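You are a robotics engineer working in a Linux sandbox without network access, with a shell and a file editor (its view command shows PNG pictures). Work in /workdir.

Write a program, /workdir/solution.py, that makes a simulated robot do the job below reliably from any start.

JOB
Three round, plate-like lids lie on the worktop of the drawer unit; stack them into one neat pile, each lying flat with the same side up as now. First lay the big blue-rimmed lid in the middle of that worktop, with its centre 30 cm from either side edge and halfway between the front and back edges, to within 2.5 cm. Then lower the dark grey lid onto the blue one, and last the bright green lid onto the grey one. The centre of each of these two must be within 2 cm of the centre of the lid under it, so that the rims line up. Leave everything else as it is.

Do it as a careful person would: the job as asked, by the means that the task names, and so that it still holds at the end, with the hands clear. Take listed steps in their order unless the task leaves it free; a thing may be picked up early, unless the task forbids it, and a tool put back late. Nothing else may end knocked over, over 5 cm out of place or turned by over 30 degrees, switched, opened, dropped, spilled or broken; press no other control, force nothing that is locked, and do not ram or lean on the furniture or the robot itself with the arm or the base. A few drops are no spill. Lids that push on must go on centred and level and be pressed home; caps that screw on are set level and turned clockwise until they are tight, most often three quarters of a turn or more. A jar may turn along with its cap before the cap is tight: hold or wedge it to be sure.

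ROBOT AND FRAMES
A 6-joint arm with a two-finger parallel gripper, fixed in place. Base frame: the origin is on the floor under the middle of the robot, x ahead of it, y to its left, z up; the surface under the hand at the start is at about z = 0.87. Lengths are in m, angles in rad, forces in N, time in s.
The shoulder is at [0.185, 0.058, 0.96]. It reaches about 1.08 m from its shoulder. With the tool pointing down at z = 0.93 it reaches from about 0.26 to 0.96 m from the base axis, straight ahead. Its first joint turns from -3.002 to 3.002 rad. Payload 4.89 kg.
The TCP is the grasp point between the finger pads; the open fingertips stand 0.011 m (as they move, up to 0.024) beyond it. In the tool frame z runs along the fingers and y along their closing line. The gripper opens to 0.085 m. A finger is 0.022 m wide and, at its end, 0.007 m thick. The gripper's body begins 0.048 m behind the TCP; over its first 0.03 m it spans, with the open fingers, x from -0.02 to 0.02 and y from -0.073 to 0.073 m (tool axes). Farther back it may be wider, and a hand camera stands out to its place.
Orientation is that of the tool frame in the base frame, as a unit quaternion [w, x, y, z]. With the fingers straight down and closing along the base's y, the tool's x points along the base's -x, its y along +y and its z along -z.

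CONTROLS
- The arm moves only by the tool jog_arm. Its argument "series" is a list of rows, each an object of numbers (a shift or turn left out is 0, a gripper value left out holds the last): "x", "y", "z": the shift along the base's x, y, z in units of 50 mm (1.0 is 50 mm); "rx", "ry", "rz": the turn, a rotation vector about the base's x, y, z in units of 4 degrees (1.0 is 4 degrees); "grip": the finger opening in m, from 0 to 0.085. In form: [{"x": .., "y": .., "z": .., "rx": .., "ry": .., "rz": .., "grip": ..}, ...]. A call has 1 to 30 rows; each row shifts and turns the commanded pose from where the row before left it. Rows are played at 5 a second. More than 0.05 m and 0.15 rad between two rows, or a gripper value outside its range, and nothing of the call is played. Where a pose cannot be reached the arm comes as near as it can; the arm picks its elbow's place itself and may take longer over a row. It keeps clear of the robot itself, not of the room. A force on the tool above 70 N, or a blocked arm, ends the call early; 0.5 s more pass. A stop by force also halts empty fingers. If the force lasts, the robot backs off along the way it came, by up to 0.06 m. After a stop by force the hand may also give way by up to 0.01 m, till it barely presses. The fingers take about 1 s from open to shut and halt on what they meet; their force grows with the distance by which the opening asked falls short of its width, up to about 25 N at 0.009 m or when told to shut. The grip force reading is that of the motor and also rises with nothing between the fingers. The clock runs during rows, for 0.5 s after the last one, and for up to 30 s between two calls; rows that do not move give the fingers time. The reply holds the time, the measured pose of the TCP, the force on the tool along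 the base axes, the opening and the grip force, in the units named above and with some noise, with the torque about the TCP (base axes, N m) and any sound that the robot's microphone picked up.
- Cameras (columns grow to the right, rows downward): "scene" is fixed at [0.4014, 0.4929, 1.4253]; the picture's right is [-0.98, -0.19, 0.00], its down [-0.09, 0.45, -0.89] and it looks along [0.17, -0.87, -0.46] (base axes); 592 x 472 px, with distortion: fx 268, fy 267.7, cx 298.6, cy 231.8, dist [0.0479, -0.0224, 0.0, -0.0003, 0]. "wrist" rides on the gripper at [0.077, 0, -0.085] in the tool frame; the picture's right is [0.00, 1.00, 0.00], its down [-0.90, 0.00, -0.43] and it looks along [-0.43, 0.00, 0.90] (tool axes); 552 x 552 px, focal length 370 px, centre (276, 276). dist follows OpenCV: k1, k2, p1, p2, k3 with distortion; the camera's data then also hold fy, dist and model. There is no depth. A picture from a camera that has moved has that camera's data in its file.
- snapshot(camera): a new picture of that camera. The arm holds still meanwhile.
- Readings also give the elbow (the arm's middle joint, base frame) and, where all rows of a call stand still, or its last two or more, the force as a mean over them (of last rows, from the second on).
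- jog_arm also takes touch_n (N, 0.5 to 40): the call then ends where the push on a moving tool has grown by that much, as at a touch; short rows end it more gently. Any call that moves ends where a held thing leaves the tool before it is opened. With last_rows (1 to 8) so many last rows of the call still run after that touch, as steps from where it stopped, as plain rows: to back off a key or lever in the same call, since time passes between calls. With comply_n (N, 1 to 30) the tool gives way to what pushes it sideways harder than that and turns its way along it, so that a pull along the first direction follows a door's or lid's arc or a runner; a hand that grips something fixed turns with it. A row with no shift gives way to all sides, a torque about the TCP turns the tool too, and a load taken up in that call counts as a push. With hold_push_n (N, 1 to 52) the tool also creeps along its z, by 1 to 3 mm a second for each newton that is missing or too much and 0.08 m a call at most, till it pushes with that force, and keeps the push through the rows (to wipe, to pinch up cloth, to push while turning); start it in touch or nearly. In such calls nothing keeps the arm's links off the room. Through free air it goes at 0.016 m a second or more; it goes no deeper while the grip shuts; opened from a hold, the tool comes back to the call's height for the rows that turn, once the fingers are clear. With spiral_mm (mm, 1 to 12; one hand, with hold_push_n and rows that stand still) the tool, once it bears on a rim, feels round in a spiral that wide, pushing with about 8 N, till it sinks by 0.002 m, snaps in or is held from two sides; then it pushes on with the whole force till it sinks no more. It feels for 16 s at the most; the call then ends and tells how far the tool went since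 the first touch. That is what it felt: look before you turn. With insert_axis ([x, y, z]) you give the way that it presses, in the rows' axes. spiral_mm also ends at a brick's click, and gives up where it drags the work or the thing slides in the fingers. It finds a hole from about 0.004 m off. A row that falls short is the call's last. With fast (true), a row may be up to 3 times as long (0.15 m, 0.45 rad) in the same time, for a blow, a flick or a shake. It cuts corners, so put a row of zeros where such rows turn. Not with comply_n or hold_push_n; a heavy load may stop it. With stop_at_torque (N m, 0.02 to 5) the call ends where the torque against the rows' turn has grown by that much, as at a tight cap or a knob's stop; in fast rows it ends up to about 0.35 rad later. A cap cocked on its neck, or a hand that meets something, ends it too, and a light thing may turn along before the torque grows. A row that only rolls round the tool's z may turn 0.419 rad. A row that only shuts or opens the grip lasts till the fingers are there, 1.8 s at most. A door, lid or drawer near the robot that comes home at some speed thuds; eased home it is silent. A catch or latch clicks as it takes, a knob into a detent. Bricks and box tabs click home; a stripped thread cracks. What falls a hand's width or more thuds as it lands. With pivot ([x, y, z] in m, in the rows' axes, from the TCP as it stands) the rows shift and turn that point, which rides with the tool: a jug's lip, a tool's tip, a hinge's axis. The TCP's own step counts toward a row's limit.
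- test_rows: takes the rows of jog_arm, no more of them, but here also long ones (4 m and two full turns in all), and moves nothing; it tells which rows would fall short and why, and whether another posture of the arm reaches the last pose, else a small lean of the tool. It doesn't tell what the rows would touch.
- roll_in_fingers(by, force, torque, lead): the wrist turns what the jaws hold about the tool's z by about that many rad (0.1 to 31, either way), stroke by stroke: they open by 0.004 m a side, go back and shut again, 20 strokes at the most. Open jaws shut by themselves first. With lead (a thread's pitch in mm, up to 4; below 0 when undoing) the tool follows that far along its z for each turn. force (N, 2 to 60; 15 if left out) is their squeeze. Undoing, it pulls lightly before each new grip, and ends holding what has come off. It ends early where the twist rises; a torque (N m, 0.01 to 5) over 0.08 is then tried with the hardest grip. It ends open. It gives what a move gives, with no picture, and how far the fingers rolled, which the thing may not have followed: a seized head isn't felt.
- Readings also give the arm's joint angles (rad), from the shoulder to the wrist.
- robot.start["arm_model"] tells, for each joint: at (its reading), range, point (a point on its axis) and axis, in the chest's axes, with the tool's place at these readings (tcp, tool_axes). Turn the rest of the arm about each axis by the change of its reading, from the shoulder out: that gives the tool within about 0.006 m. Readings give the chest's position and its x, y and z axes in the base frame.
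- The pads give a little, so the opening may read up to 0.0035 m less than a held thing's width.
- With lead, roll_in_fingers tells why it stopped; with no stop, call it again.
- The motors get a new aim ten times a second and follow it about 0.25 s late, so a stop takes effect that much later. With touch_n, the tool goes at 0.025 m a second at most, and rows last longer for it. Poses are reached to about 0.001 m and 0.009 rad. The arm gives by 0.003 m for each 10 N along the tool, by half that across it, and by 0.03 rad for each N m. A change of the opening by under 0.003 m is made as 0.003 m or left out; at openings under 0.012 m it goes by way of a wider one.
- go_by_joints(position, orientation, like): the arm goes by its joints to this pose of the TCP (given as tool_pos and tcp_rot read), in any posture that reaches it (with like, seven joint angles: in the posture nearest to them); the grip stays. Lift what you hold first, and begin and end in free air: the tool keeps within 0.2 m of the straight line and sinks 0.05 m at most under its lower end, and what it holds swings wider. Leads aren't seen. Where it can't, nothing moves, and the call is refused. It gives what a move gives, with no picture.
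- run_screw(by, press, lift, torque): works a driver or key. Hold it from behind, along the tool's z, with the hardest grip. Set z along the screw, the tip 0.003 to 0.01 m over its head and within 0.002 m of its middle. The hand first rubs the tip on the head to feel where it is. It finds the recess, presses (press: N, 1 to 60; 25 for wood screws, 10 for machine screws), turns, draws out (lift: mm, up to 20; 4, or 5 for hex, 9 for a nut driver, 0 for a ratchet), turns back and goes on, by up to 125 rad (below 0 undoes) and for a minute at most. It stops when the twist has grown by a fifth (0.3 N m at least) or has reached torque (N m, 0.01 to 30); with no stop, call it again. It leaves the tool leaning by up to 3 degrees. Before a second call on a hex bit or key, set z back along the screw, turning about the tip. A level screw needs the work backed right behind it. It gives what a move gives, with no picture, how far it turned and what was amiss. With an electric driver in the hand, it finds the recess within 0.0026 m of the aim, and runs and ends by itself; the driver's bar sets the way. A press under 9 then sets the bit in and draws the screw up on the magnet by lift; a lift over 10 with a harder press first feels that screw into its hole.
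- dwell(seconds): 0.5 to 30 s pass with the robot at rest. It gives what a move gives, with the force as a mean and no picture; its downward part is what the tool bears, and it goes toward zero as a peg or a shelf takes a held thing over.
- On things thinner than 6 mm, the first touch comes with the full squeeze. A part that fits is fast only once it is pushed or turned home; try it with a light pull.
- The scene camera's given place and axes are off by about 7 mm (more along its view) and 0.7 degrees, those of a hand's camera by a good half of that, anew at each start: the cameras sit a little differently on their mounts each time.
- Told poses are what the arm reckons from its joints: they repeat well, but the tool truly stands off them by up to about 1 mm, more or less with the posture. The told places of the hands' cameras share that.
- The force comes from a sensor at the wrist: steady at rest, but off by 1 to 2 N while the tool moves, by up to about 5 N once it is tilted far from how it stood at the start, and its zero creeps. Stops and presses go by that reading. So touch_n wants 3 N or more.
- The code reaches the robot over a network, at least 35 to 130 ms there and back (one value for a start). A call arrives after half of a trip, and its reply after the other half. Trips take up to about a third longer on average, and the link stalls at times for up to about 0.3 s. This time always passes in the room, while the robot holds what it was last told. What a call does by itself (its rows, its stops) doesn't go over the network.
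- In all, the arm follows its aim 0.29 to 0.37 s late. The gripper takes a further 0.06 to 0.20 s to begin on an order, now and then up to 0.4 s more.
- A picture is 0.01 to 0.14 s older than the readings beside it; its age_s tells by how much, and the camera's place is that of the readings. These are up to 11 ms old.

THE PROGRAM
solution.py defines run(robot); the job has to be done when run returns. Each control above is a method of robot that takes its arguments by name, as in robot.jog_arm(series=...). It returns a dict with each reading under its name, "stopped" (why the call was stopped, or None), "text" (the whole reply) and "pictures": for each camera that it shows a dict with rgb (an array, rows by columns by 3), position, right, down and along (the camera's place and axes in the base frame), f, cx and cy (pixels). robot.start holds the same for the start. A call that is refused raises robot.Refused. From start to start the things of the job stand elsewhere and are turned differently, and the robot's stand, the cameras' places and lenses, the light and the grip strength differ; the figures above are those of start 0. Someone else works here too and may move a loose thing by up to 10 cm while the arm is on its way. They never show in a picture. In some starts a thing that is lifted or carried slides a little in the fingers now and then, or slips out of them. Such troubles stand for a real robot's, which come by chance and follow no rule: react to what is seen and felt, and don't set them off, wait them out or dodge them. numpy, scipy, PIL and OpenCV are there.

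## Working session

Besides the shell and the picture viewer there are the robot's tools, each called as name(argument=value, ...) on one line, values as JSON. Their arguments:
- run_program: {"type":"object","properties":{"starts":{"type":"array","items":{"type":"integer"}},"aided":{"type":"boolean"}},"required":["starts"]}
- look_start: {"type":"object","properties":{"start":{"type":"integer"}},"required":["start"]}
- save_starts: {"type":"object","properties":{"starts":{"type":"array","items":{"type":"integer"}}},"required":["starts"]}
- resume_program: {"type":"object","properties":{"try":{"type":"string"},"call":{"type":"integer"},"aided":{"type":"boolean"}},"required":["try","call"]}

Start 0 reads:
t: 0.0
tool_pos: [0.3394, -0.2856, 1.129]
tcp_rot: [0.0, 0.0, 1.0, -0.001]
ft_force: [0.0, 0.0, 0.0]
moment: [0.0, 0.0, 0.0]
finger_gap: 0.0851
grasp_force: 0.0
joint angles: [-1.138, -0.276, 0.0, 1.841, 1.567, 1.571, -1.138]
elbow: [0.0181, 0.108, 1.369]
chest position: [-0.0, 0.0, 0.9601]
chest axes: [[1.0, 0.0004, 0.0], [-0.0004, 1.0, 0.0], [0.0, 0.0, 1.0]]
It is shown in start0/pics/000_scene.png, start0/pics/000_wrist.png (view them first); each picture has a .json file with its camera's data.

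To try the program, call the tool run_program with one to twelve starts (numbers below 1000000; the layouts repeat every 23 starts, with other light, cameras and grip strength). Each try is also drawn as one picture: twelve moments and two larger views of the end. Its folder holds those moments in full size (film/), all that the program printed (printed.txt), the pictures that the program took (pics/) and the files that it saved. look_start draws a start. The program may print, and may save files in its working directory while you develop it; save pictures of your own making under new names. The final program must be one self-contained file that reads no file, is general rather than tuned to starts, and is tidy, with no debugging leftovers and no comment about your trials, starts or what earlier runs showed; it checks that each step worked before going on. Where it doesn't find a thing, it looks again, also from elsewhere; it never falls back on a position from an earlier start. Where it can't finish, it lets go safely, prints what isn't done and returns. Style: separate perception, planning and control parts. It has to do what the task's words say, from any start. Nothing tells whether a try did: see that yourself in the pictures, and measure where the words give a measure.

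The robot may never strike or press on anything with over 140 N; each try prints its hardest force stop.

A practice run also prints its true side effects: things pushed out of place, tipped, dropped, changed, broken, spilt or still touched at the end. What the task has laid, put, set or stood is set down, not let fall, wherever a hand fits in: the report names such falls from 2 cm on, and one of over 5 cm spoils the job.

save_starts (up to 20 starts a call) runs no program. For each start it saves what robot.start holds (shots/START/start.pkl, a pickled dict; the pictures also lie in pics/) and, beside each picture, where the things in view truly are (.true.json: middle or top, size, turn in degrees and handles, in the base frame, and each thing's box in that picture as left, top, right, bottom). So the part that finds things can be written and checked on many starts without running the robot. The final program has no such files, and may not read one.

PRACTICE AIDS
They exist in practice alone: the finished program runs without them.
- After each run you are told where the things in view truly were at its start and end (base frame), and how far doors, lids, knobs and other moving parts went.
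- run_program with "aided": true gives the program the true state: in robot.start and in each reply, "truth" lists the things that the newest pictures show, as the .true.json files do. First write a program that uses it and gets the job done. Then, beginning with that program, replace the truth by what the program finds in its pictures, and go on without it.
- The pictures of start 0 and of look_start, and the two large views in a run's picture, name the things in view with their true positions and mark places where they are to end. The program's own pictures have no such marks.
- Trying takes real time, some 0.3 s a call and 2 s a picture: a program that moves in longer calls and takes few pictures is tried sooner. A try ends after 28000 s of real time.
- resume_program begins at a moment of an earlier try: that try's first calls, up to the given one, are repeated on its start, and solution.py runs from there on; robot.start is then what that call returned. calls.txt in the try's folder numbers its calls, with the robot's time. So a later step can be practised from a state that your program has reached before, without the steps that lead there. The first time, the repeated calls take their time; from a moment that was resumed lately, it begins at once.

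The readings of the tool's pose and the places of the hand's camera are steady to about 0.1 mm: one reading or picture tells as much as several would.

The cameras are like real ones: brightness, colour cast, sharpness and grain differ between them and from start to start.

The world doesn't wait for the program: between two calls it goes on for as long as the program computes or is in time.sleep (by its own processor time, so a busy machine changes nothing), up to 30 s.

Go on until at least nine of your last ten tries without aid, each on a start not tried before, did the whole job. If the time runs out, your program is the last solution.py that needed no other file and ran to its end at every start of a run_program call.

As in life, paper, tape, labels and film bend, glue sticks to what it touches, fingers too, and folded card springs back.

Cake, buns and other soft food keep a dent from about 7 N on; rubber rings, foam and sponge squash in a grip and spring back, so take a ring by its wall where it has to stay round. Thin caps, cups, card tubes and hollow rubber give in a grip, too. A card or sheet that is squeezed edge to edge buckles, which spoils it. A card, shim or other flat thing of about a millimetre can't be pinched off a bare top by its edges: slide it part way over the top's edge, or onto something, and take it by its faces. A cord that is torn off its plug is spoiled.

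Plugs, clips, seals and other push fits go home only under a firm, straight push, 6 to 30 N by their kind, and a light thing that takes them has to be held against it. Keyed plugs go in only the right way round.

```bash
cd /workdir; ls -laR . | head -50; cat start0/pics/*.json
```

```text
.:
total 16
drwxr-xr-x  4 agent agent 4096 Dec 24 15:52 .
drwxr-xr-x 22 root  root  4096 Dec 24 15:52 ..
drwxr-xr-x  2 agent agent 4096 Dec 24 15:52 pics
drwxr-xr-x  3 agent agent 4096 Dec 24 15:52 start0

./pics:
total 8
drwxr-xr-x 2 agent agent 4096 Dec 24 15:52 .
drwxr-xr-x 4 agent agent 4096 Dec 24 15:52 ..

./start0:
total 12
drwxr-xr-x 3 agent agent 4096 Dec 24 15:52 .
drwxr-xr-x 4 agent agent 4096 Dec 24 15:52 ..
drwxr-xr-x 2 agent agent 4096 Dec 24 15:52 pics

./start0/pics:
total 764
drwxr-xr-x 2 agent agent   4096 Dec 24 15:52 .
drwxr-xr-x 3 agent agent   4096 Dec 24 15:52 ..
-rw-r--r-- 1 agent agent    273 Jan  1  1970 000_scene.json
-rw-r--r-- 1 agent agent 379546 Jan  1  1970 000_scene.png
-rw-r--r-- 1 agent agent    197 Jan  1  1970 000_wrist.json
-rw-r--r-- 1 agent agent 381040 Jan  1  1970 000_wrist.png
{"position": [0.4014, 0.4929, 1.4253], "right": [-0.9818, -0.19, 0.0], "down": [-0.0872, 0.4505, -0.8885], "along": [0.1688, -0.8723, -0.4588], "f": 268.0, "cx": 298.6, "cy": 231.8, "fy": 267.7, "dist": [0.0479, -0.0224, 0.0, -0.0003, 0], "model": "radial", "age_s": 0.045}{"position": [0.2629, -0.2854, 1.2143], "right": [-0.0022, 1.0, -0.0004], "down": [0.9027, 0.0021, 0.4301], "along": [0.4302, 0.0007, -0.9027], "f": 369.9, "cx": 276.0, "cy": 276.0, "age_s": 0.021}
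```

View /workdir/start0/pics/000_scene.png

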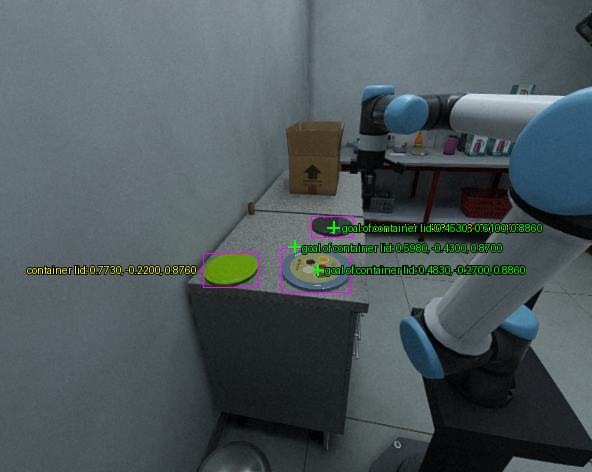

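View /workdir/start0/pics/000_wrist.png

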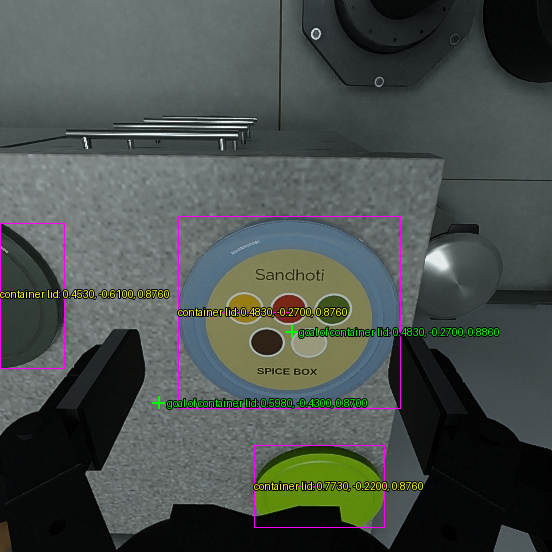

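save_starts(starts=[0,1,2,3,4,5,6,7,8,9,10,11])

```text
shots/0: start.pkl, pics/000_scene.true.json, pics/000_wrist.true.json
shots/1: start.pkl, pics/000_scene.true.json, pics/000_wrist.true.json
shots/2: start.pkl, pics/000_scene.true.json, pics/000_wrist.true.json
shots/3: start.pkl, pics/000_scene.true.json, pics/000_wrist.true.json
shots/4: start.pkl, pics/000_scene.true.json, pics/000_wrist.true.json
shots/5: start.pkl, pics/000_scene.true.json, pics/000_wrist.true.json
shots/6: start.pkl, pics/000_scene.true.json, pics/000_wrist.true.json
shots/7: start.pkl, pics/000_scene.true.json, pics/000_wrist.true.json
shots/8: start.pkl, pics/000_scene.true.json, pics/000_wrist.true.json
shots/9: start.pkl, pics/000_scene.true.json, pics/000_wrist.true.json
shots/10: start.pkl, pics/000_scene.true.json, pics/000_wrist.true.json
shots/11: start.pkl, pics/000_scene.true.json, pics/000_wrist.true.json
```

```bash
cd /workdir; ls -R shots | head -40; cat shots/0/pics/*.true.json; nproc; free -g; python3 -c "import cv2,scipy,numpy;print(cv2.__version__,scipy.__version__,numpy.__version__)"; pip list 2>/dev/null
```

```text
shots:
0
1
10
11
2
3
4
5
6
7
8
9

shots/0:
pics
start.pkl

shots/0/pics:
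000_scene.json
000_scene.png
000_scene.true.json
000_wrist.json
000_wrist.png
000_wrist.true.json

shots/1:
pics
start.pkl

shots/1/pics:
000_scene.json
000_scene.png
000_scene.true.json
000_wrist.json
000_wrist.png
000_wrist.true.json

shots/10:
pics
{"time_s": 0.0, "things": [{"name": "container lid", "centre": [0.483, -0.27, 0.876], "size": [0.241, 0.239, 0.013], "yaw": 90.0, "tilt": 0, "foot_top_z": [0.87, 0.883], "box": [281, 248, 351, 292]}, {"name": "supply unit worktop", "top": [0.598, -0.43, 0.87], "size": [0.592, 0.56], "yaw": -90.0}, {"name": "container lid", "centre": [0.453, -0.61, 0.876], "size": [0.19, 0.189, 0.013], "yaw": 90.0, "tilt": 0, "foot_top_z": [0.87, 0.883], "box": [311, 216, 353, 237]}, {"name": "container lid", "centre": [0.773, -0.22, 0.876], "size": [0.186, 0.185, 0.013], "yaw": 90.0, "tilt": 0, "foot_top_z": [0.87, 0.883], "box": [203, 253, 258, 287]}]}{"time_s": 0.0, "things": [{"name": "container lid", "centre": [0.483, -0.27, 0.876], "size": [0.241, 0.239, 0.013], "yaw": 90.0, "tilt": 0, "foot_top_z": [0.87, 0.883], "box": [178, 216, 400, 408]}, {"name": "supply unit worktop", "top": [0.598, -0.43, 0.87], "size": [0.592, 0.56], "yaw": -90.0}, {"name": "container lid", "centre": [0.453, -0.61, 0.876], "size": [0.19, 0.189, 0.013], "yaw": 90.0, "tilt": 0, "foot_top_z": [0.87, 0.883], "box": [0, 223, 64, 368]}, {"name": "container lid", "centre": [0.773, -0.22, 0.876], "size": [0.186, 0.185, 0.013], "yaw": 90.0, "tilt": 0, "foot_top_z": [0.87, 0.883], "box": [254, 445, 384, 527]}]}2
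               total        used        free      shared  buff/cache   available
Mem:               3           0           3           0           0           3
Swap:              0           0           0
4.12.0 1.16.1 2.3.5
```

save_starts(starts=[12,13,14,15,16,17,18,19,20,21,22])

```text
shots/12: start.pkl, pics/000_scene.true.json, pics/000_wrist.true.json
shots/13: start.pkl, pics/000_scene.true.json, pics/000_wrist.true.json
shots/14: start.pkl, pics/000_scene.true.json, pics/000_wrist.true.json
shots/15: start.pkl, pics/000_scene.true.json, pics/000_wrist.true.json
shots/16: start.pkl, pics/000_scene.true.json, pics/000_wrist.true.json
shots/17: start.pkl, pics/000_scene.true.json, pics/000_wrist.true.json
shots/18: start.pkl, pics/000_scene.true.json, pics/000_wrist.true.json
shots/19: start.pkl, pics/000_scene.true.json, pics/000_wrist.true.json
shots/20: start.pkl, pics/000_scene.true.json, pics/000_wrist.true.json
shots/21: start.pkl, pics/000_scene.true.json, pics/000_wrist.true.json
shots/22: start.pkl, pics/000_scene.true.json, pics/000_wrist.true.json
```

```bash
cd /workdir; cat > /tmp/a.py <<'E'
import pickle,json,numpy as np,cv2
s=pickle.load(open('shots/0/start.pkl','rb'))
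for k,v in s.items():
    if k!='pictures': print(k,v)
print({k:(v if k!='rgb' else v.shape) for k,v in s['pictures']['scene'].items()})
for i in range(23):
    s=pickle.load(open(f'shots/{i}/start.pkl','rb'))
    t=json.load(open(f'shots/{i}/pics/000_scene.true.json'))
    print(i,s['tool_pos'],s['tcp_rot'],s['pictures']['scene']['position'],s['pictures']['scene']['along'], s['chest position'] if 'chest position' in s else '')
    for th in t['things']: print('    ',th['name'],th.get('centre',th.get('top')),th['size'],th['yaw'])
for cam in ['scene','wrist']:
  for j in range(2):
    ims=[]
    for i in range(j*12,j*12+12):
        im=cv2.imread(f'shots/{i%23}/pics/000_{cam}.png'); im=cv2.resize(im,(500,400 if cam=='scene' else 500),interpolation=cv2.INTER_AREA); cv2.putText(im,str(i),(5,25),0,0.8,(0,0,255),2); ims.append(im)
    cv2.imwrite(f'/tmp/{cam}{j}.png',np.vstack([np.hstack(ims[r*4:r*4+4]) for r in range(3)]))
E
python3 /tmp/a.py
```

```text
stopped None
text t: 0.0
tool_pos: [0.3394, -0.2856, 1.129]
tcp_rot: [0.0, 0.0, 1.0, -0.001]
ft_force: [0.0, 0.0, 0.0]
moment: [0.0, 0.0, 0.0]
finger_gap: 0.0851
grasp_force: 0.0
joint angles: [-1.138, -0.276, 0.0, 1.841, 1.567, 1.571, -1.138]
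elbow: [0.0181, 0.108, 1.369]
chest position: [-0.0, 0.0, 0.9601]
chest axes: [[1.0, 0.0004, 0.0], [-0.0004, 1.0, 0.0], [0.0, 0.0, 1.0]]
t 0.0
tool_pos [0.3394, -0.2856, 1.129]
tcp_rot [0.0, 0.0, 1.0, -0.001]
ft_force [0.0, 0.0, 0.0]
moment [0.0, 0.0, 0.0]
finger_gap 0.0851
grasp_force 0.0
joint angles [-1.138, -0.276, 0.0, 1.841, 1.567, 1.571, -1.138]
elbow [0.0181, 0.108, 1.369]
chest position [-0.0, 0.0, 0.9601]
chest axes [[1.0, 0.0004, 0.0], [-0.0004, 1.0, 0.0], [0.0, 0.0, 1.0]]
arm_model {'at': [-1.1383, -0.27611, 0.0, 1.84185, 1.56696, 1.57167, -1.13865], 'range': [[-2.96706, 2.96706], [-1.65806, 1.95477], [0.0, 0.0], [0.03491, 2.86234], [-1.15192, 4.76475], [-2.96706, 2.96706], [-3.05433, 3.05433]], 'point': [[0.06, 0.0, 0.0], [0.1853, 0.0578, 0.0], [0.1853, 0.0578, 0.0], [0.0178, 0.1081, 0.4089], [0.1821, -0.2478, 0.4109], [0.2974, -0.1946, 0.4109], [0.3393, -0.2855, 0.311]], 'axis': [[0.0, 0.0, 1.0], [0.9079, 0.4192, 0.0], [0.0, 0.0, 0.0], [0.9079, 0.4192, 0.0], [-0.9079, -0.4192, 0.0], [-0.4192, 0.9079, -0.0012], [-0.0003, -0.0015, -1.0]], 'slides': [False, False, False, False, False, False, False], 'tcp': [0.3393, -0.2857, 0.169], 'tool_axes': [[-1.0, -0.0003, 0.0003], [-0.0003, 1.0, -0.0015], [-0.0003, -0.0015, -1.0]]}
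{'position': array([0.4014, 0.4929, 1.4253]), 'right': array([-0.9818, -0.19  ,  0.    ]), 'down': array([-0.0872,  0.4505, -0.8885]), 'along': array([ 0.1688, -0.8723, -0.4588]), 'f': 268.0, 'cx': 298.6, 'cy': 231.8, 'fy': 267.7, 'dist': array([ 0.0479, -0.0224,  0.    , -0.0003,  0.    ]), 'model': 'radial', 'age_s': 0.045, 'rgb': (472, 592, 3)}
0 [0.3394, -0.2856, 1.129] [0.0, 0.0, 1.0, -0.001] [0.4014 0.4929 1.4253] [ 0.1688 -0.8723 -0.4588] [-0.0, 0.0, 0.9601]
     container lid [0.483, -0.27, 0.876] [0.241, 0.239, 0.013] 90.0
     supply unit worktop [0.598, -0.43, 0.87] [0.592, 0.56] -90.0
     container lid [0.453, -0.61, 0.876] [0.19, 0.189, 0.013] 90.0
     container lid [0.773, -0.22, 0.876] [0.186, 0.185, 0.013] 90.0
1 [0.3496, -0.3099, 1.1674] [0.0, 0.0, 1.0, 0.0] [0.2221 0.4945 1.4233] [ 0.2582 -0.6693 -0.6967] [0.0002, -0.0001, 0.96]
     container lid [0.49, -0.27, 0.876] [0.241, 0.239, 0.013] 90.0
     supply unit worktop [0.598, -0.43, 0.87] [0.592, 0.56] -90.0
     container lid [0.46, -0.61, 0.876] [0.19, 0.189, 0.013] 90.0
     container lid [0.78, -0.22, 0.876] [0.186, 0.185, 0.013] 90.0
2 [0.5373, -0.1606, 1.1517] [0.001, 0.0, 1.0, 0.0] [ 0.2233 -0.6469  1.4222] [ 0.4055  0.3705 -0.8357] [-0.0001, -0.0002, 0.9601]
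     container lid [0.445, -0.27, 0.876] [0.241, 0.239, 0.013] 90.0
     supply unit worktop [0.548, -0.43, 0.87] [0.592, 0.56] -90.0
     container lid [0.415, -0.61, 0.876] [0.19, 0.189, 0.013] 90.0
     container lid [0.735, -0.22, 0.876] [0.186, 0.185, 0.013] 90.0
3 [0.5448, -0.0582, 1.1429] [0.0, -0.001, 1.0, 0.0] [ 0.0539 -0.6457  1.4232] [ 0.4748  0.5216 -0.7089] [0.0001, -0.0001, 0.96]
     container lid [0.406, -0.27, 0.876] [0.241, 0.239, 0.013] 90.0
     supply unit worktop [0.598, -0.43, 0.87] [0.592, 0.56] -90.0
     container lid [0.376, -0.61, 0.876] [0.19, 0.189, 0.013] 90.0
     container lid [0.696, -0.22, 0.876] [0.186, 0.185, 0.013] 90.0
4 [0.3801, -0.239, 1.1341] [-0.001, 0.0, 1.0, 0.001] [0.225  0.4937 1.4273] [ 0.6058 -0.7674 -0.21  ] [0.0001, 0.0, 0.96]
     container lid [0.495, -0.27, 0.876] [0.241, 0.239, 0.013] 90.0
     supply unit worktop [0.598, -0.43, 0.87] [0.592, 0.56] -90.0
     container lid [0.465, -0.61, 0.876] [0.19, 0.189, 0.013] 90.0
     container lid [0.785, -0.22, 0.876] [0.186, 0.185, 0.013] 90.0
5 [0.4885, -0.2945, 1.1467] [0.0, 0.0, 1.0, 0.0] [ 0.0556 -0.6471  1.4238] [ 0.6848  0.3573 -0.6352] [-0.0, 0.0001, 0.9601]
     container lid [0.491, -0.27, 0.876] [0.241, 0.239, 0.013] 90.0
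     supply unit worktop [0.598, -0.43, 0.87] [0.592, 0.56] -90.0
     container lid [0.461, -0.61, 0.876] [0.19, 0.189, 0.013] 90.0
     container lid [0.781, -0.22, 0.876] [0.186, 0.185, 0.013] 90.0Traceback (most recent call last):
  File "/tmp/a.py", line 10, in <module>
    for th in t['things']: print('    ',th['name'],th.get('centre',th.get('top')),th['size'],th['yaw'])
                                                                                  ~~^^^^^^^^
KeyError: 'size'
```

```bash
cd /workdir; sed -i "s/th\['size'\],th\['yaw'\]/th.get('size'),th.get('yaw')/" /tmp/a.py; python3 /tmp/a.py | tail -n +56
```

```text
     top supply unit drawer [0.532, -0.43, 0.744] None None
6 [0.4064, -0.3216, 1.0869] [0.0, 0.0, 1.0, 0.0] [0.2227 0.6424 1.4279] [ 0.3381 -0.9315 -0.1338] [-0.0, -0.0001, 0.9601]
     container lid [0.42, -0.22, 0.876] [0.241, 0.239, 0.013] 90.0
     supply unit worktop [0.598, -0.38, 0.87] [0.592, 0.56] -90.0
     container lid [0.39, -0.56, 0.876] [0.19, 0.189, 0.013] 90.0
     container lid [0.71, -0.17, 0.876] [0.186, 0.185, 0.013] 90.0
     top supply unit drawer [0.532, -0.38, 0.744] None None
7 [0.617, -0.0304, 1.117] [0.0, 0.0, 1.0, 0.0] [ 0.2239 -0.6469  1.5826] [ 0.4815  0.3853 -0.7872] [-0.0001, -0.0002, 0.96]
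     container lid [0.534, -0.27, 0.876] [0.241, 0.239, 0.013] 90.0
     supply unit worktop [0.648, -0.43, 0.87] [0.592, 0.56] -90.0
     container lid [0.504, -0.61, 0.876] [0.19, 0.189, 0.013] 90.0
     container lid [0.824, -0.22, 0.876] [0.186, 0.185, 0.013] 90.0
8 [0.3973, -0.2364, 1.1159] [0.0, -0.001, 1.0, 0.0] [0.2237 0.4933 1.4262] [ 0.457  -0.8212 -0.3418] [-0.0002, 0.0002, 0.96]
     container lid [0.415, -0.27, 0.876] [0.241, 0.239, 0.013] 90.0
     supply unit worktop [0.598, -0.43, 0.87] [0.592, 0.56] -90.0
     container lid [0.385, -0.61, 0.876] [0.19, 0.189, 0.013] 90.0
     container lid [0.705, -0.22, 0.876] [0.186, 0.185, 0.013] 90.0
     top supply unit drawer [0.532, -0.43, 0.744] None None
9 [0.2615, -0.5482, 1.079] [0.0, 0.0, 1.0, 0.001] [0.4045 0.6443 1.4252] [ 0.5516 -0.6894 -0.4695] [0.0, 0.0001, 0.96]
     container lid [0.495, -0.22, 0.876] [0.241, 0.239, 0.013] 90.0
     supply unit worktop [0.598, -0.38, 0.87] [0.592, 0.56] -90.0
     container lid [0.465, -0.56, 0.876] [0.19, 0.189, 0.013] 90.0
     container lid [0.785, -0.17, 0.876] [0.186, 0.185, 0.013] 90.0
10 [0.6084, -0.0451, 1.1414] [-0.001, -0.003, 1.0, 0.0] [0.4022 0.6435 1.5846] [ 0.2718 -0.7939 -0.5439] [-0.0001, 0.0003, 0.9602]
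     container lid [0.374, -0.22, 0.876] [0.241, 0.239, 0.013] 90.0
     supply unit worktop [0.548, -0.38, 0.87] [0.592, 0.56] -90.0
     container lid [0.344, -0.56, 0.876] [0.19, 0.189, 0.013] 90.0
     container lid [0.664, -0.17, 0.876] [0.186, 0.185, 0.013] 90.0
11 [0.5598, -0.0263, 1.0812] [0.0, 0.0, 1.0, 0.0] [ 0.2235 -0.6473  1.5822] [ 0.4302  0.333  -0.8391] [-0.0001, -0.0, 0.9599]
     container lid [0.443, -0.27, 0.876] [0.241, 0.239, 0.013] 90.0
     supply unit worktop [0.598, -0.43, 0.87] [0.592, 0.56] -90.0
     container lid [0.413, -0.61, 0.876] [0.19, 0.189, 0.013] 90.0
     container lid [0.733, -0.22, 0.876] [0.186, 0.185, 0.013] 90.0
12 [0.1736, -0.533, 1.1092] [0.0, 0.0, 1.0, 0.0] [ 0.4014 -0.6468  1.5816] [ 0.1736  0.396  -0.9017] [-0.0, -0.0, 0.96]
     container lid [0.436, -0.22, 0.876] [0.241, 0.239, 0.013] 90.0
     supply unit worktop [0.548, -0.38, 0.87] [0.592, 0.56] -90.0
     container lid [0.406, -0.56, 0.876] [0.19, 0.189, 0.013] 90.0
     container lid [0.726, -0.17, 0.876] [0.186, 0.185, 0.013] 90.0
13 [0.0951, -0.4875, 1.1035] [0.0, -0.001, 1.0, 0.0] [ 0.399  -0.6469  1.5815] [-0.1194  0.3708 -0.921 ] [0.0002, 0.0, 0.96]
     container lid [0.48, -0.27, 0.876] [0.241, 0.239, 0.013] 90.0
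     supply unit worktop [0.598, -0.43, 0.87] [0.592, 0.56] -90.0
     container lid [0.45, -0.61, 0.876] [0.19, 0.189, 0.013] 90.0
     container lid [0.77, -0.22, 0.876] [0.186, 0.185, 0.013] 90.0
14 [0.6295, -0.0299, 1.0591] [0.0, 0.0, 1.0, 0.0] [ 0.4021 -0.4986  1.5813] [ 0.2663  0.1708 -0.9486] [0.0, 0.0001, 0.9601]
     container lid [0.537, -0.27, 0.876] [0.241, 0.239, 0.013] 90.0
     supply unit worktop [0.648, -0.43, 0.87] [0.592, 0.56] -90.0
     container lid [0.507, -0.61, 0.876] [0.19, 0.189, 0.013] 90.0
     container lid [0.827, -0.22, 0.876] [0.186, 0.185, 0.013] 90.0
15 [0.6178, -0.1005, 1.0776] [-0.001, -0.001, 1.0, 0.0] [0.4006 0.4931 1.5847] [ 0.0834 -0.8438 -0.5301] [0.0, -0.0, 0.9601]
     container lid [0.494, -0.27, 0.876] [0.241, 0.239, 0.013] 90.0
     supply unit worktop [0.598, -0.43, 0.87] [0.592, 0.56] -90.0
     container lid [0.464, -0.61, 0.876] [0.19, 0.189, 0.013] 90.0
     container lid [0.784, -0.22, 0.876] [0.186, 0.185, 0.013] 90.0
16 [0.4008, -0.3919, 1.1651] [-0.002, -0.003, 1.0, -0.004] [0.4025 0.4924 1.4272] [ 0.3086 -0.9243 -0.2247] [-0.0001, -0.0, 0.9601]
     container lid [0.46, -0.27, 0.876] [0.241, 0.239, 0.013] 90.0
     supply unit worktop [0.648, -0.43, 0.87] [0.592, 0.56] -90.0
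     container lid [0.43, -0.61, 0.876] [0.19, 0.189, 0.013] 90.0
     container lid [0.75, -0.22, 0.876] [0.186, 0.185, 0.013] 90.0
17 [0.3453, -0.3048, 1.0624] [0.0, 0.0, 1.0, 0.001] [ 0.0525 -0.6475  1.5816] [ 0.2992  0.3038 -0.9045] [0.0, 0.0001, 0.96]
     container lid [0.476, -0.27, 0.876] [0.241, 0.239, 0.013] 90.0
     supply unit worktop [0.598, -0.43, 0.87] [0.592, 0.56] -90.0
     container lid [0.446, -0.61, 0.876] [0.19, 0.189, 0.013] 90.0
     container lid [0.766, -0.22, 0.876] [0.186, 0.185, 0.013] 90.0
     top supply unit drawer [0.532, -0.43, 0.744] None None
18 [0.4035, -0.2312, 1.1158] [0.0, 0.0, 1.0, 0.0] [ 0.2208 -0.647   1.5814] [ 0.0893  0.3706 -0.9245] [0.0001, -0.0001, 0.96]
     container lid [0.419, -0.27, 0.876] [0.241, 0.239, 0.013] 90.0
     supply unit worktop [0.598, -0.43, 0.87] [0.592, 0.56] -90.0
     container lid [0.389, -0.61, 0.876] [0.19, 0.189, 0.013] 90.0
     container lid [0.709, -0.22, 0.876] [0.186, 0.185, 0.013] 90.0
     top supply unit drawer [0.532, -0.43, 0.744] None None
19 [0.3436, -0.2746, 1.1387] [0.0, -0.001, 1.0, 0.0] [ 0.052  -0.6461  1.5821] [ 0.2547  0.4751 -0.8423] [-0.0, 0.0002, 0.9601]
     container lid [0.486, -0.27, 0.876] [0.241, 0.239, 0.013] 90.0
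     supply unit worktop [0.648, -0.43, 0.87] [0.592, 0.56] -90.0
     container lid [0.456, -0.61, 0.876] [0.19, 0.189, 0.013] 90.0
     container lid [0.776, -0.22, 0.876] [0.186, 0.185, 0.013] 90.0
20 [0.4302, -0.2551, 1.1132] [0.0, -0.001, 1.0, 0.0] [ 0.0534 -0.6455  1.423 ] [ 0.4244  0.5443 -0.7236] [-0.0001, 0.0001, 0.9601]
     container lid [0.464, -0.27, 0.876] [0.241, 0.239, 0.013] 90.0
     supply unit worktop [0.648, -0.43, 0.87] [0.592, 0.56] -90.0
     container lid [0.434, -0.61, 0.876] [0.19, 0.189, 0.013] 90.0
     container lid [0.754, -0.22, 0.876] [0.186, 0.185, 0.013] 90.0
     top supply unit drawer [0.582, -0.43, 0.744] None None
21 [0.4286, -0.1014, 1.0867] [0.0, -0.002, 1.0, 0.0] [ 0.2242 -0.6478  1.4224] [ 0.5164  0.2723 -0.8119] [0.0001, 0.0, 0.9599]
     container lid [0.41, -0.197, 0.876] [0.241, 0.239, 0.013] 90.0
     supply unit worktop [0.548, -0.38, 0.87] [0.592, 0.56] -90.0
     container lid [0.38, -0.537, 0.876] [0.19, 0.189, 0.013] 90.0
     container lid [0.7, -0.147, 0.876] [0.186, 0.185, 0.013] 90.0
     top supply unit drawer [0.482, -0.38, 0.744] None None
22 [0.5969, -0.0462, 1.1456] [0.0, 0.001, 1.0, -0.002] [0.2239 0.4952 1.5837] [ 0.4823 -0.5915 -0.6461] [0.0001, -0.0, 0.9599]
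     container lid [0.492, -0.27, 0.876] [0.241, 0.239, 0.013] 90.0
     supply unit worktop [0.648, -0.43, 0.87] [0.592, 0.56] -90.0
     container lid [0.462, -0.61, 0.876] [0.19, 0.189, 0.013] 90.0
     container lid [0.782, -0.22, 0.876] [0.186, 0.185, 0.013] 90.0
```

View /tmp/scene0.png

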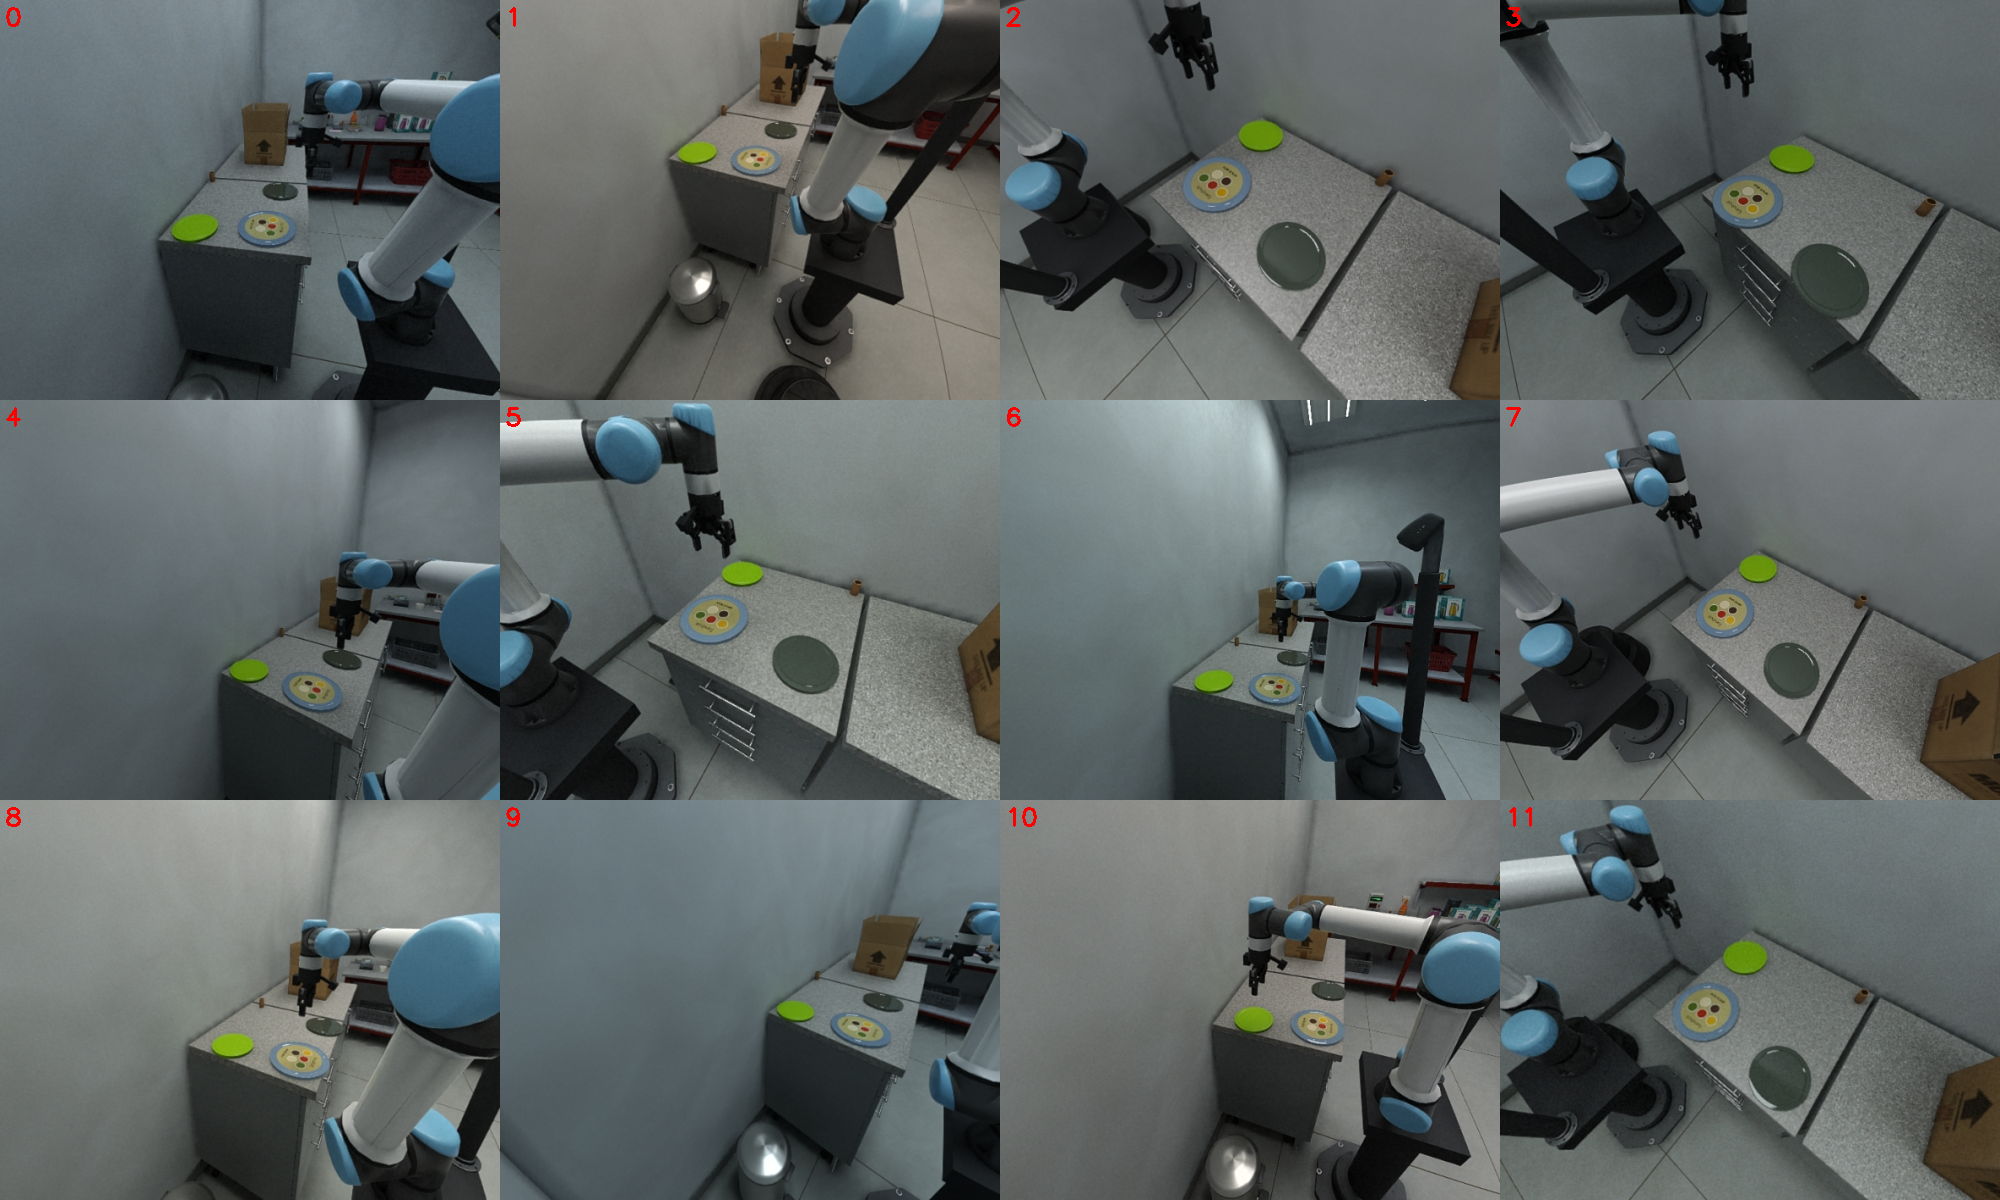

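View /tmp/scene1.png

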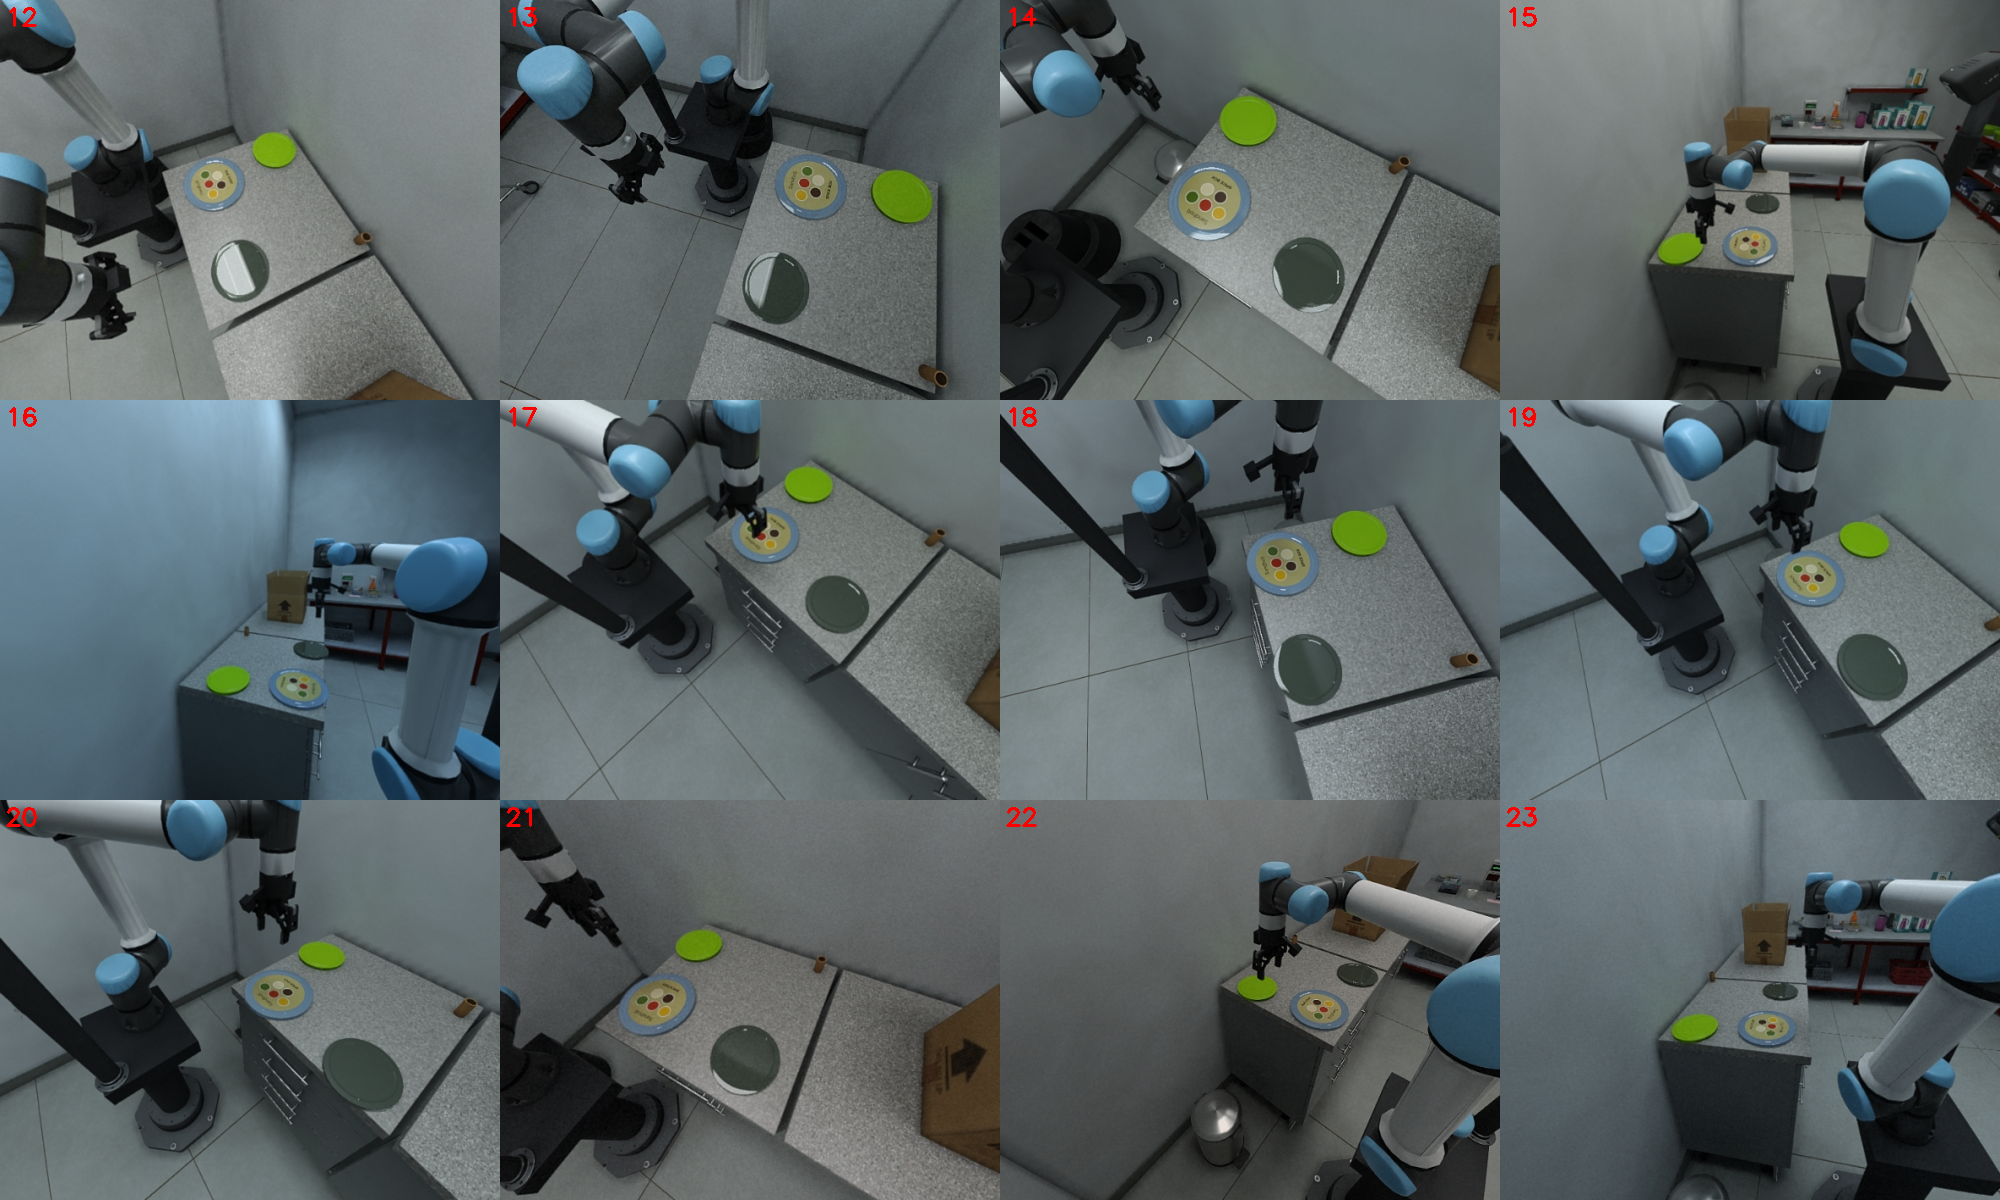

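View /tmp/wrist0.png

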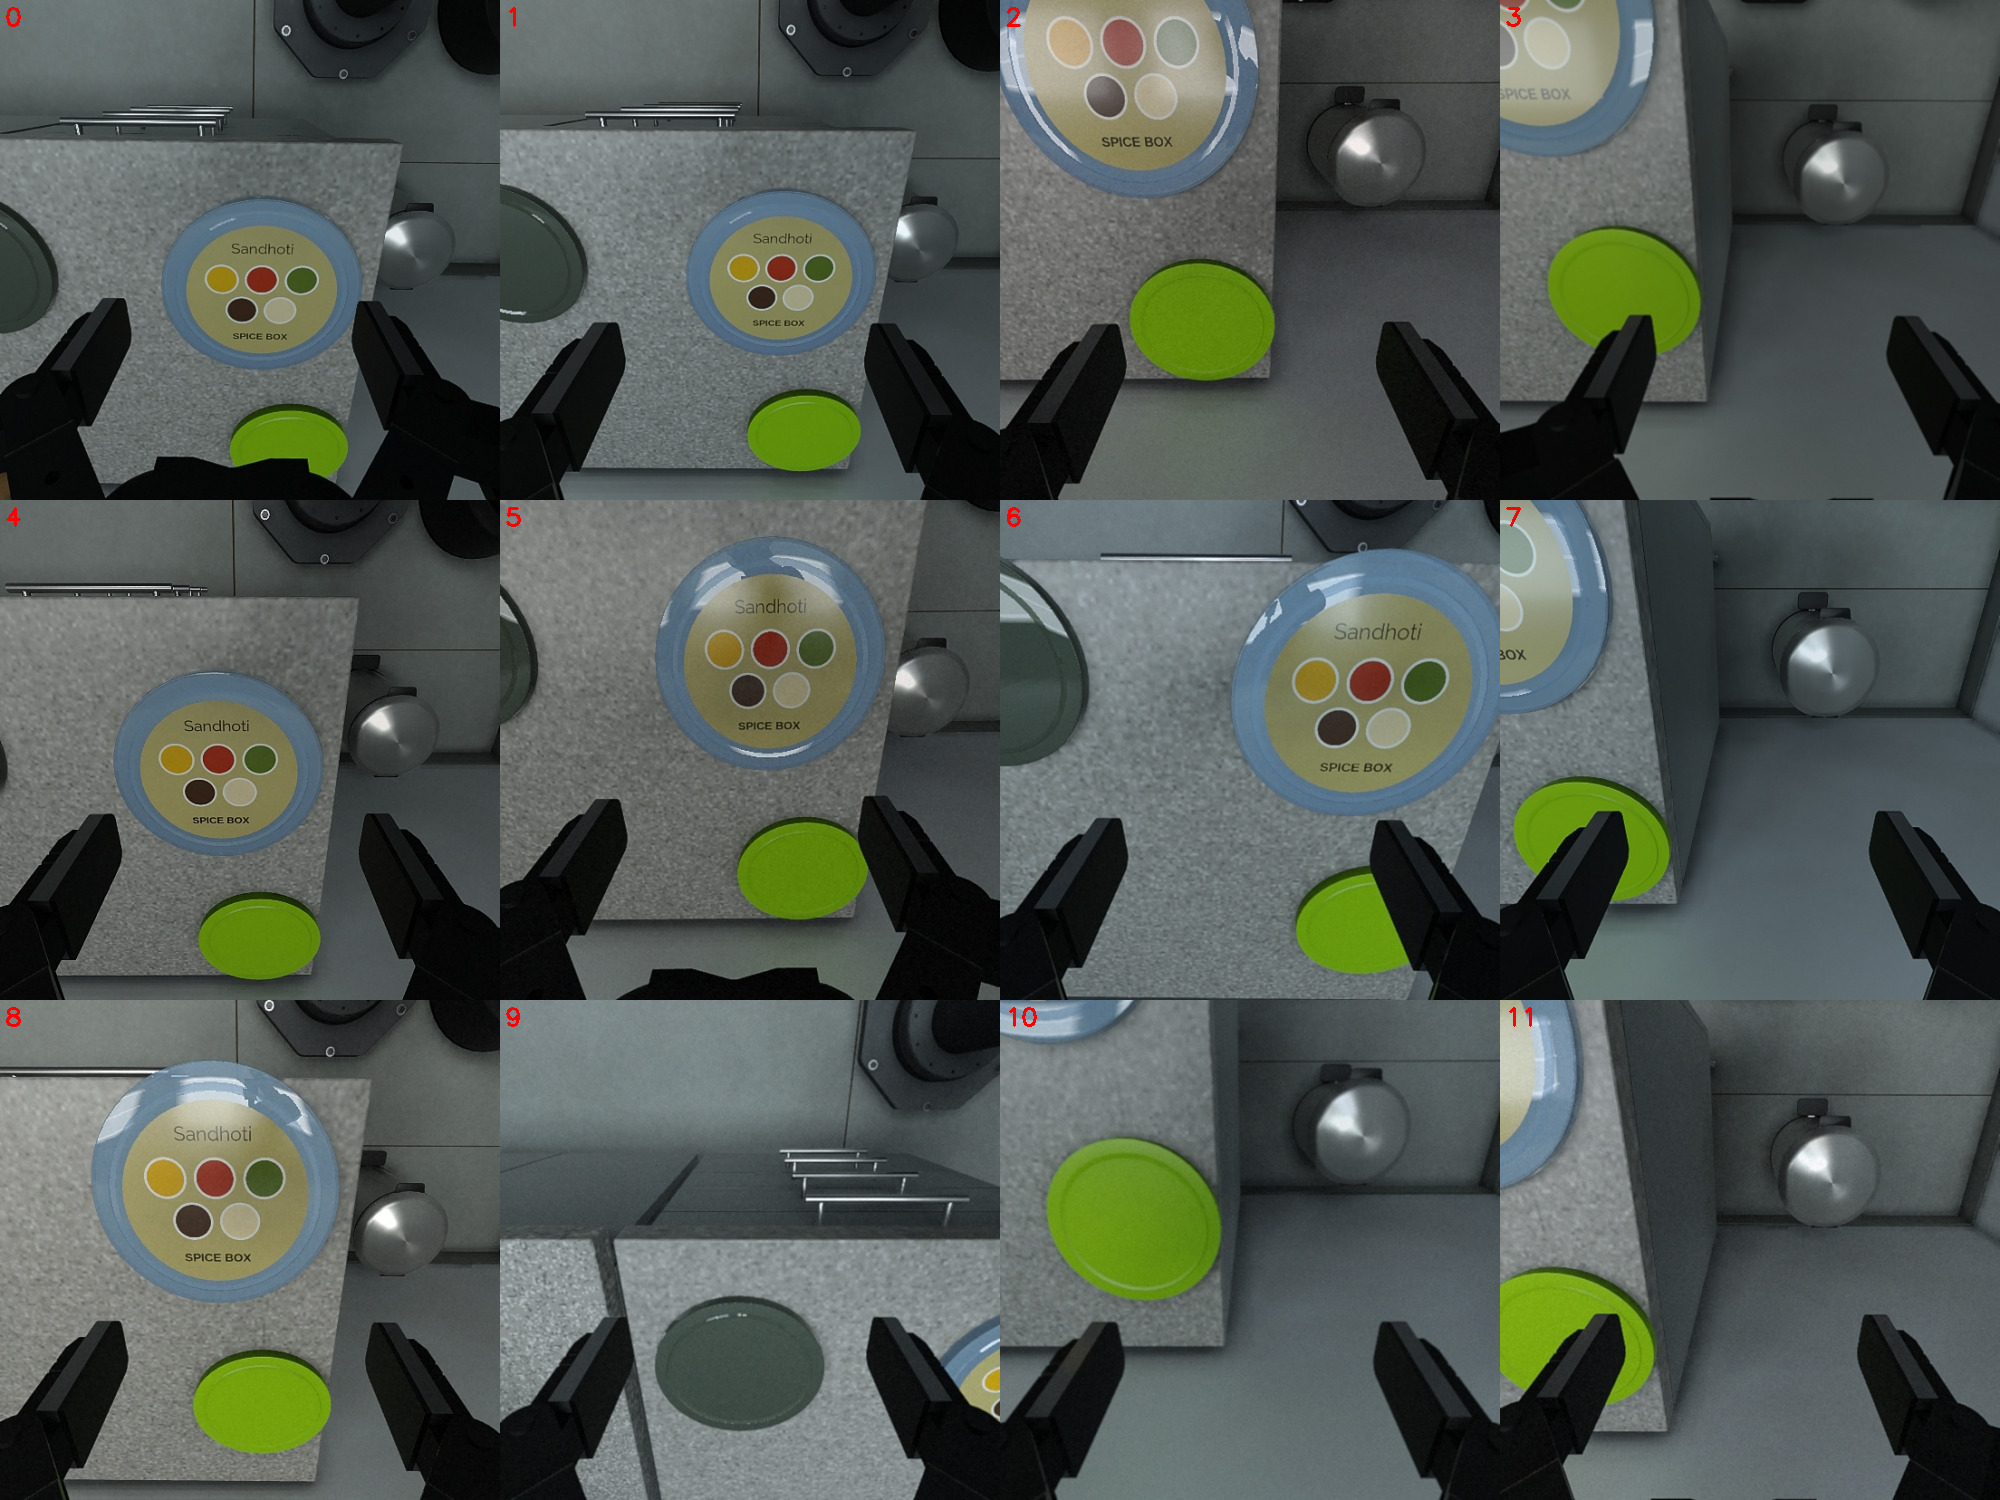

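look_start(start=14)

```text
t: 0.0
tool_pos: [0.6295, -0.0299, 1.0591]
tcp_rot: [0.0, 0.0, 1.0, 0.0]
ft_force: [0.0, 0.0, 0.0]
moment: [0.0, 0.0, 0.0]
finger_gap: 0.0851
grasp_force: 0.1
joint angles: [-0.29, 0.166, 0.0, 1.606, 1.772, 1.571, -0.29]
elbow: [0.1291, -0.0129, 1.379]
chest position: [0.0, 0.0001, 0.9601]
chest axes: [[1.0, 0.0004, 0.0], [-0.0004, 1.0, 0.0], [0.0, 0.0, 1.0]]
pictures: runs/003_start14/pics/000_scene.png, runs/003_start14/pics/000_wrist.png
```

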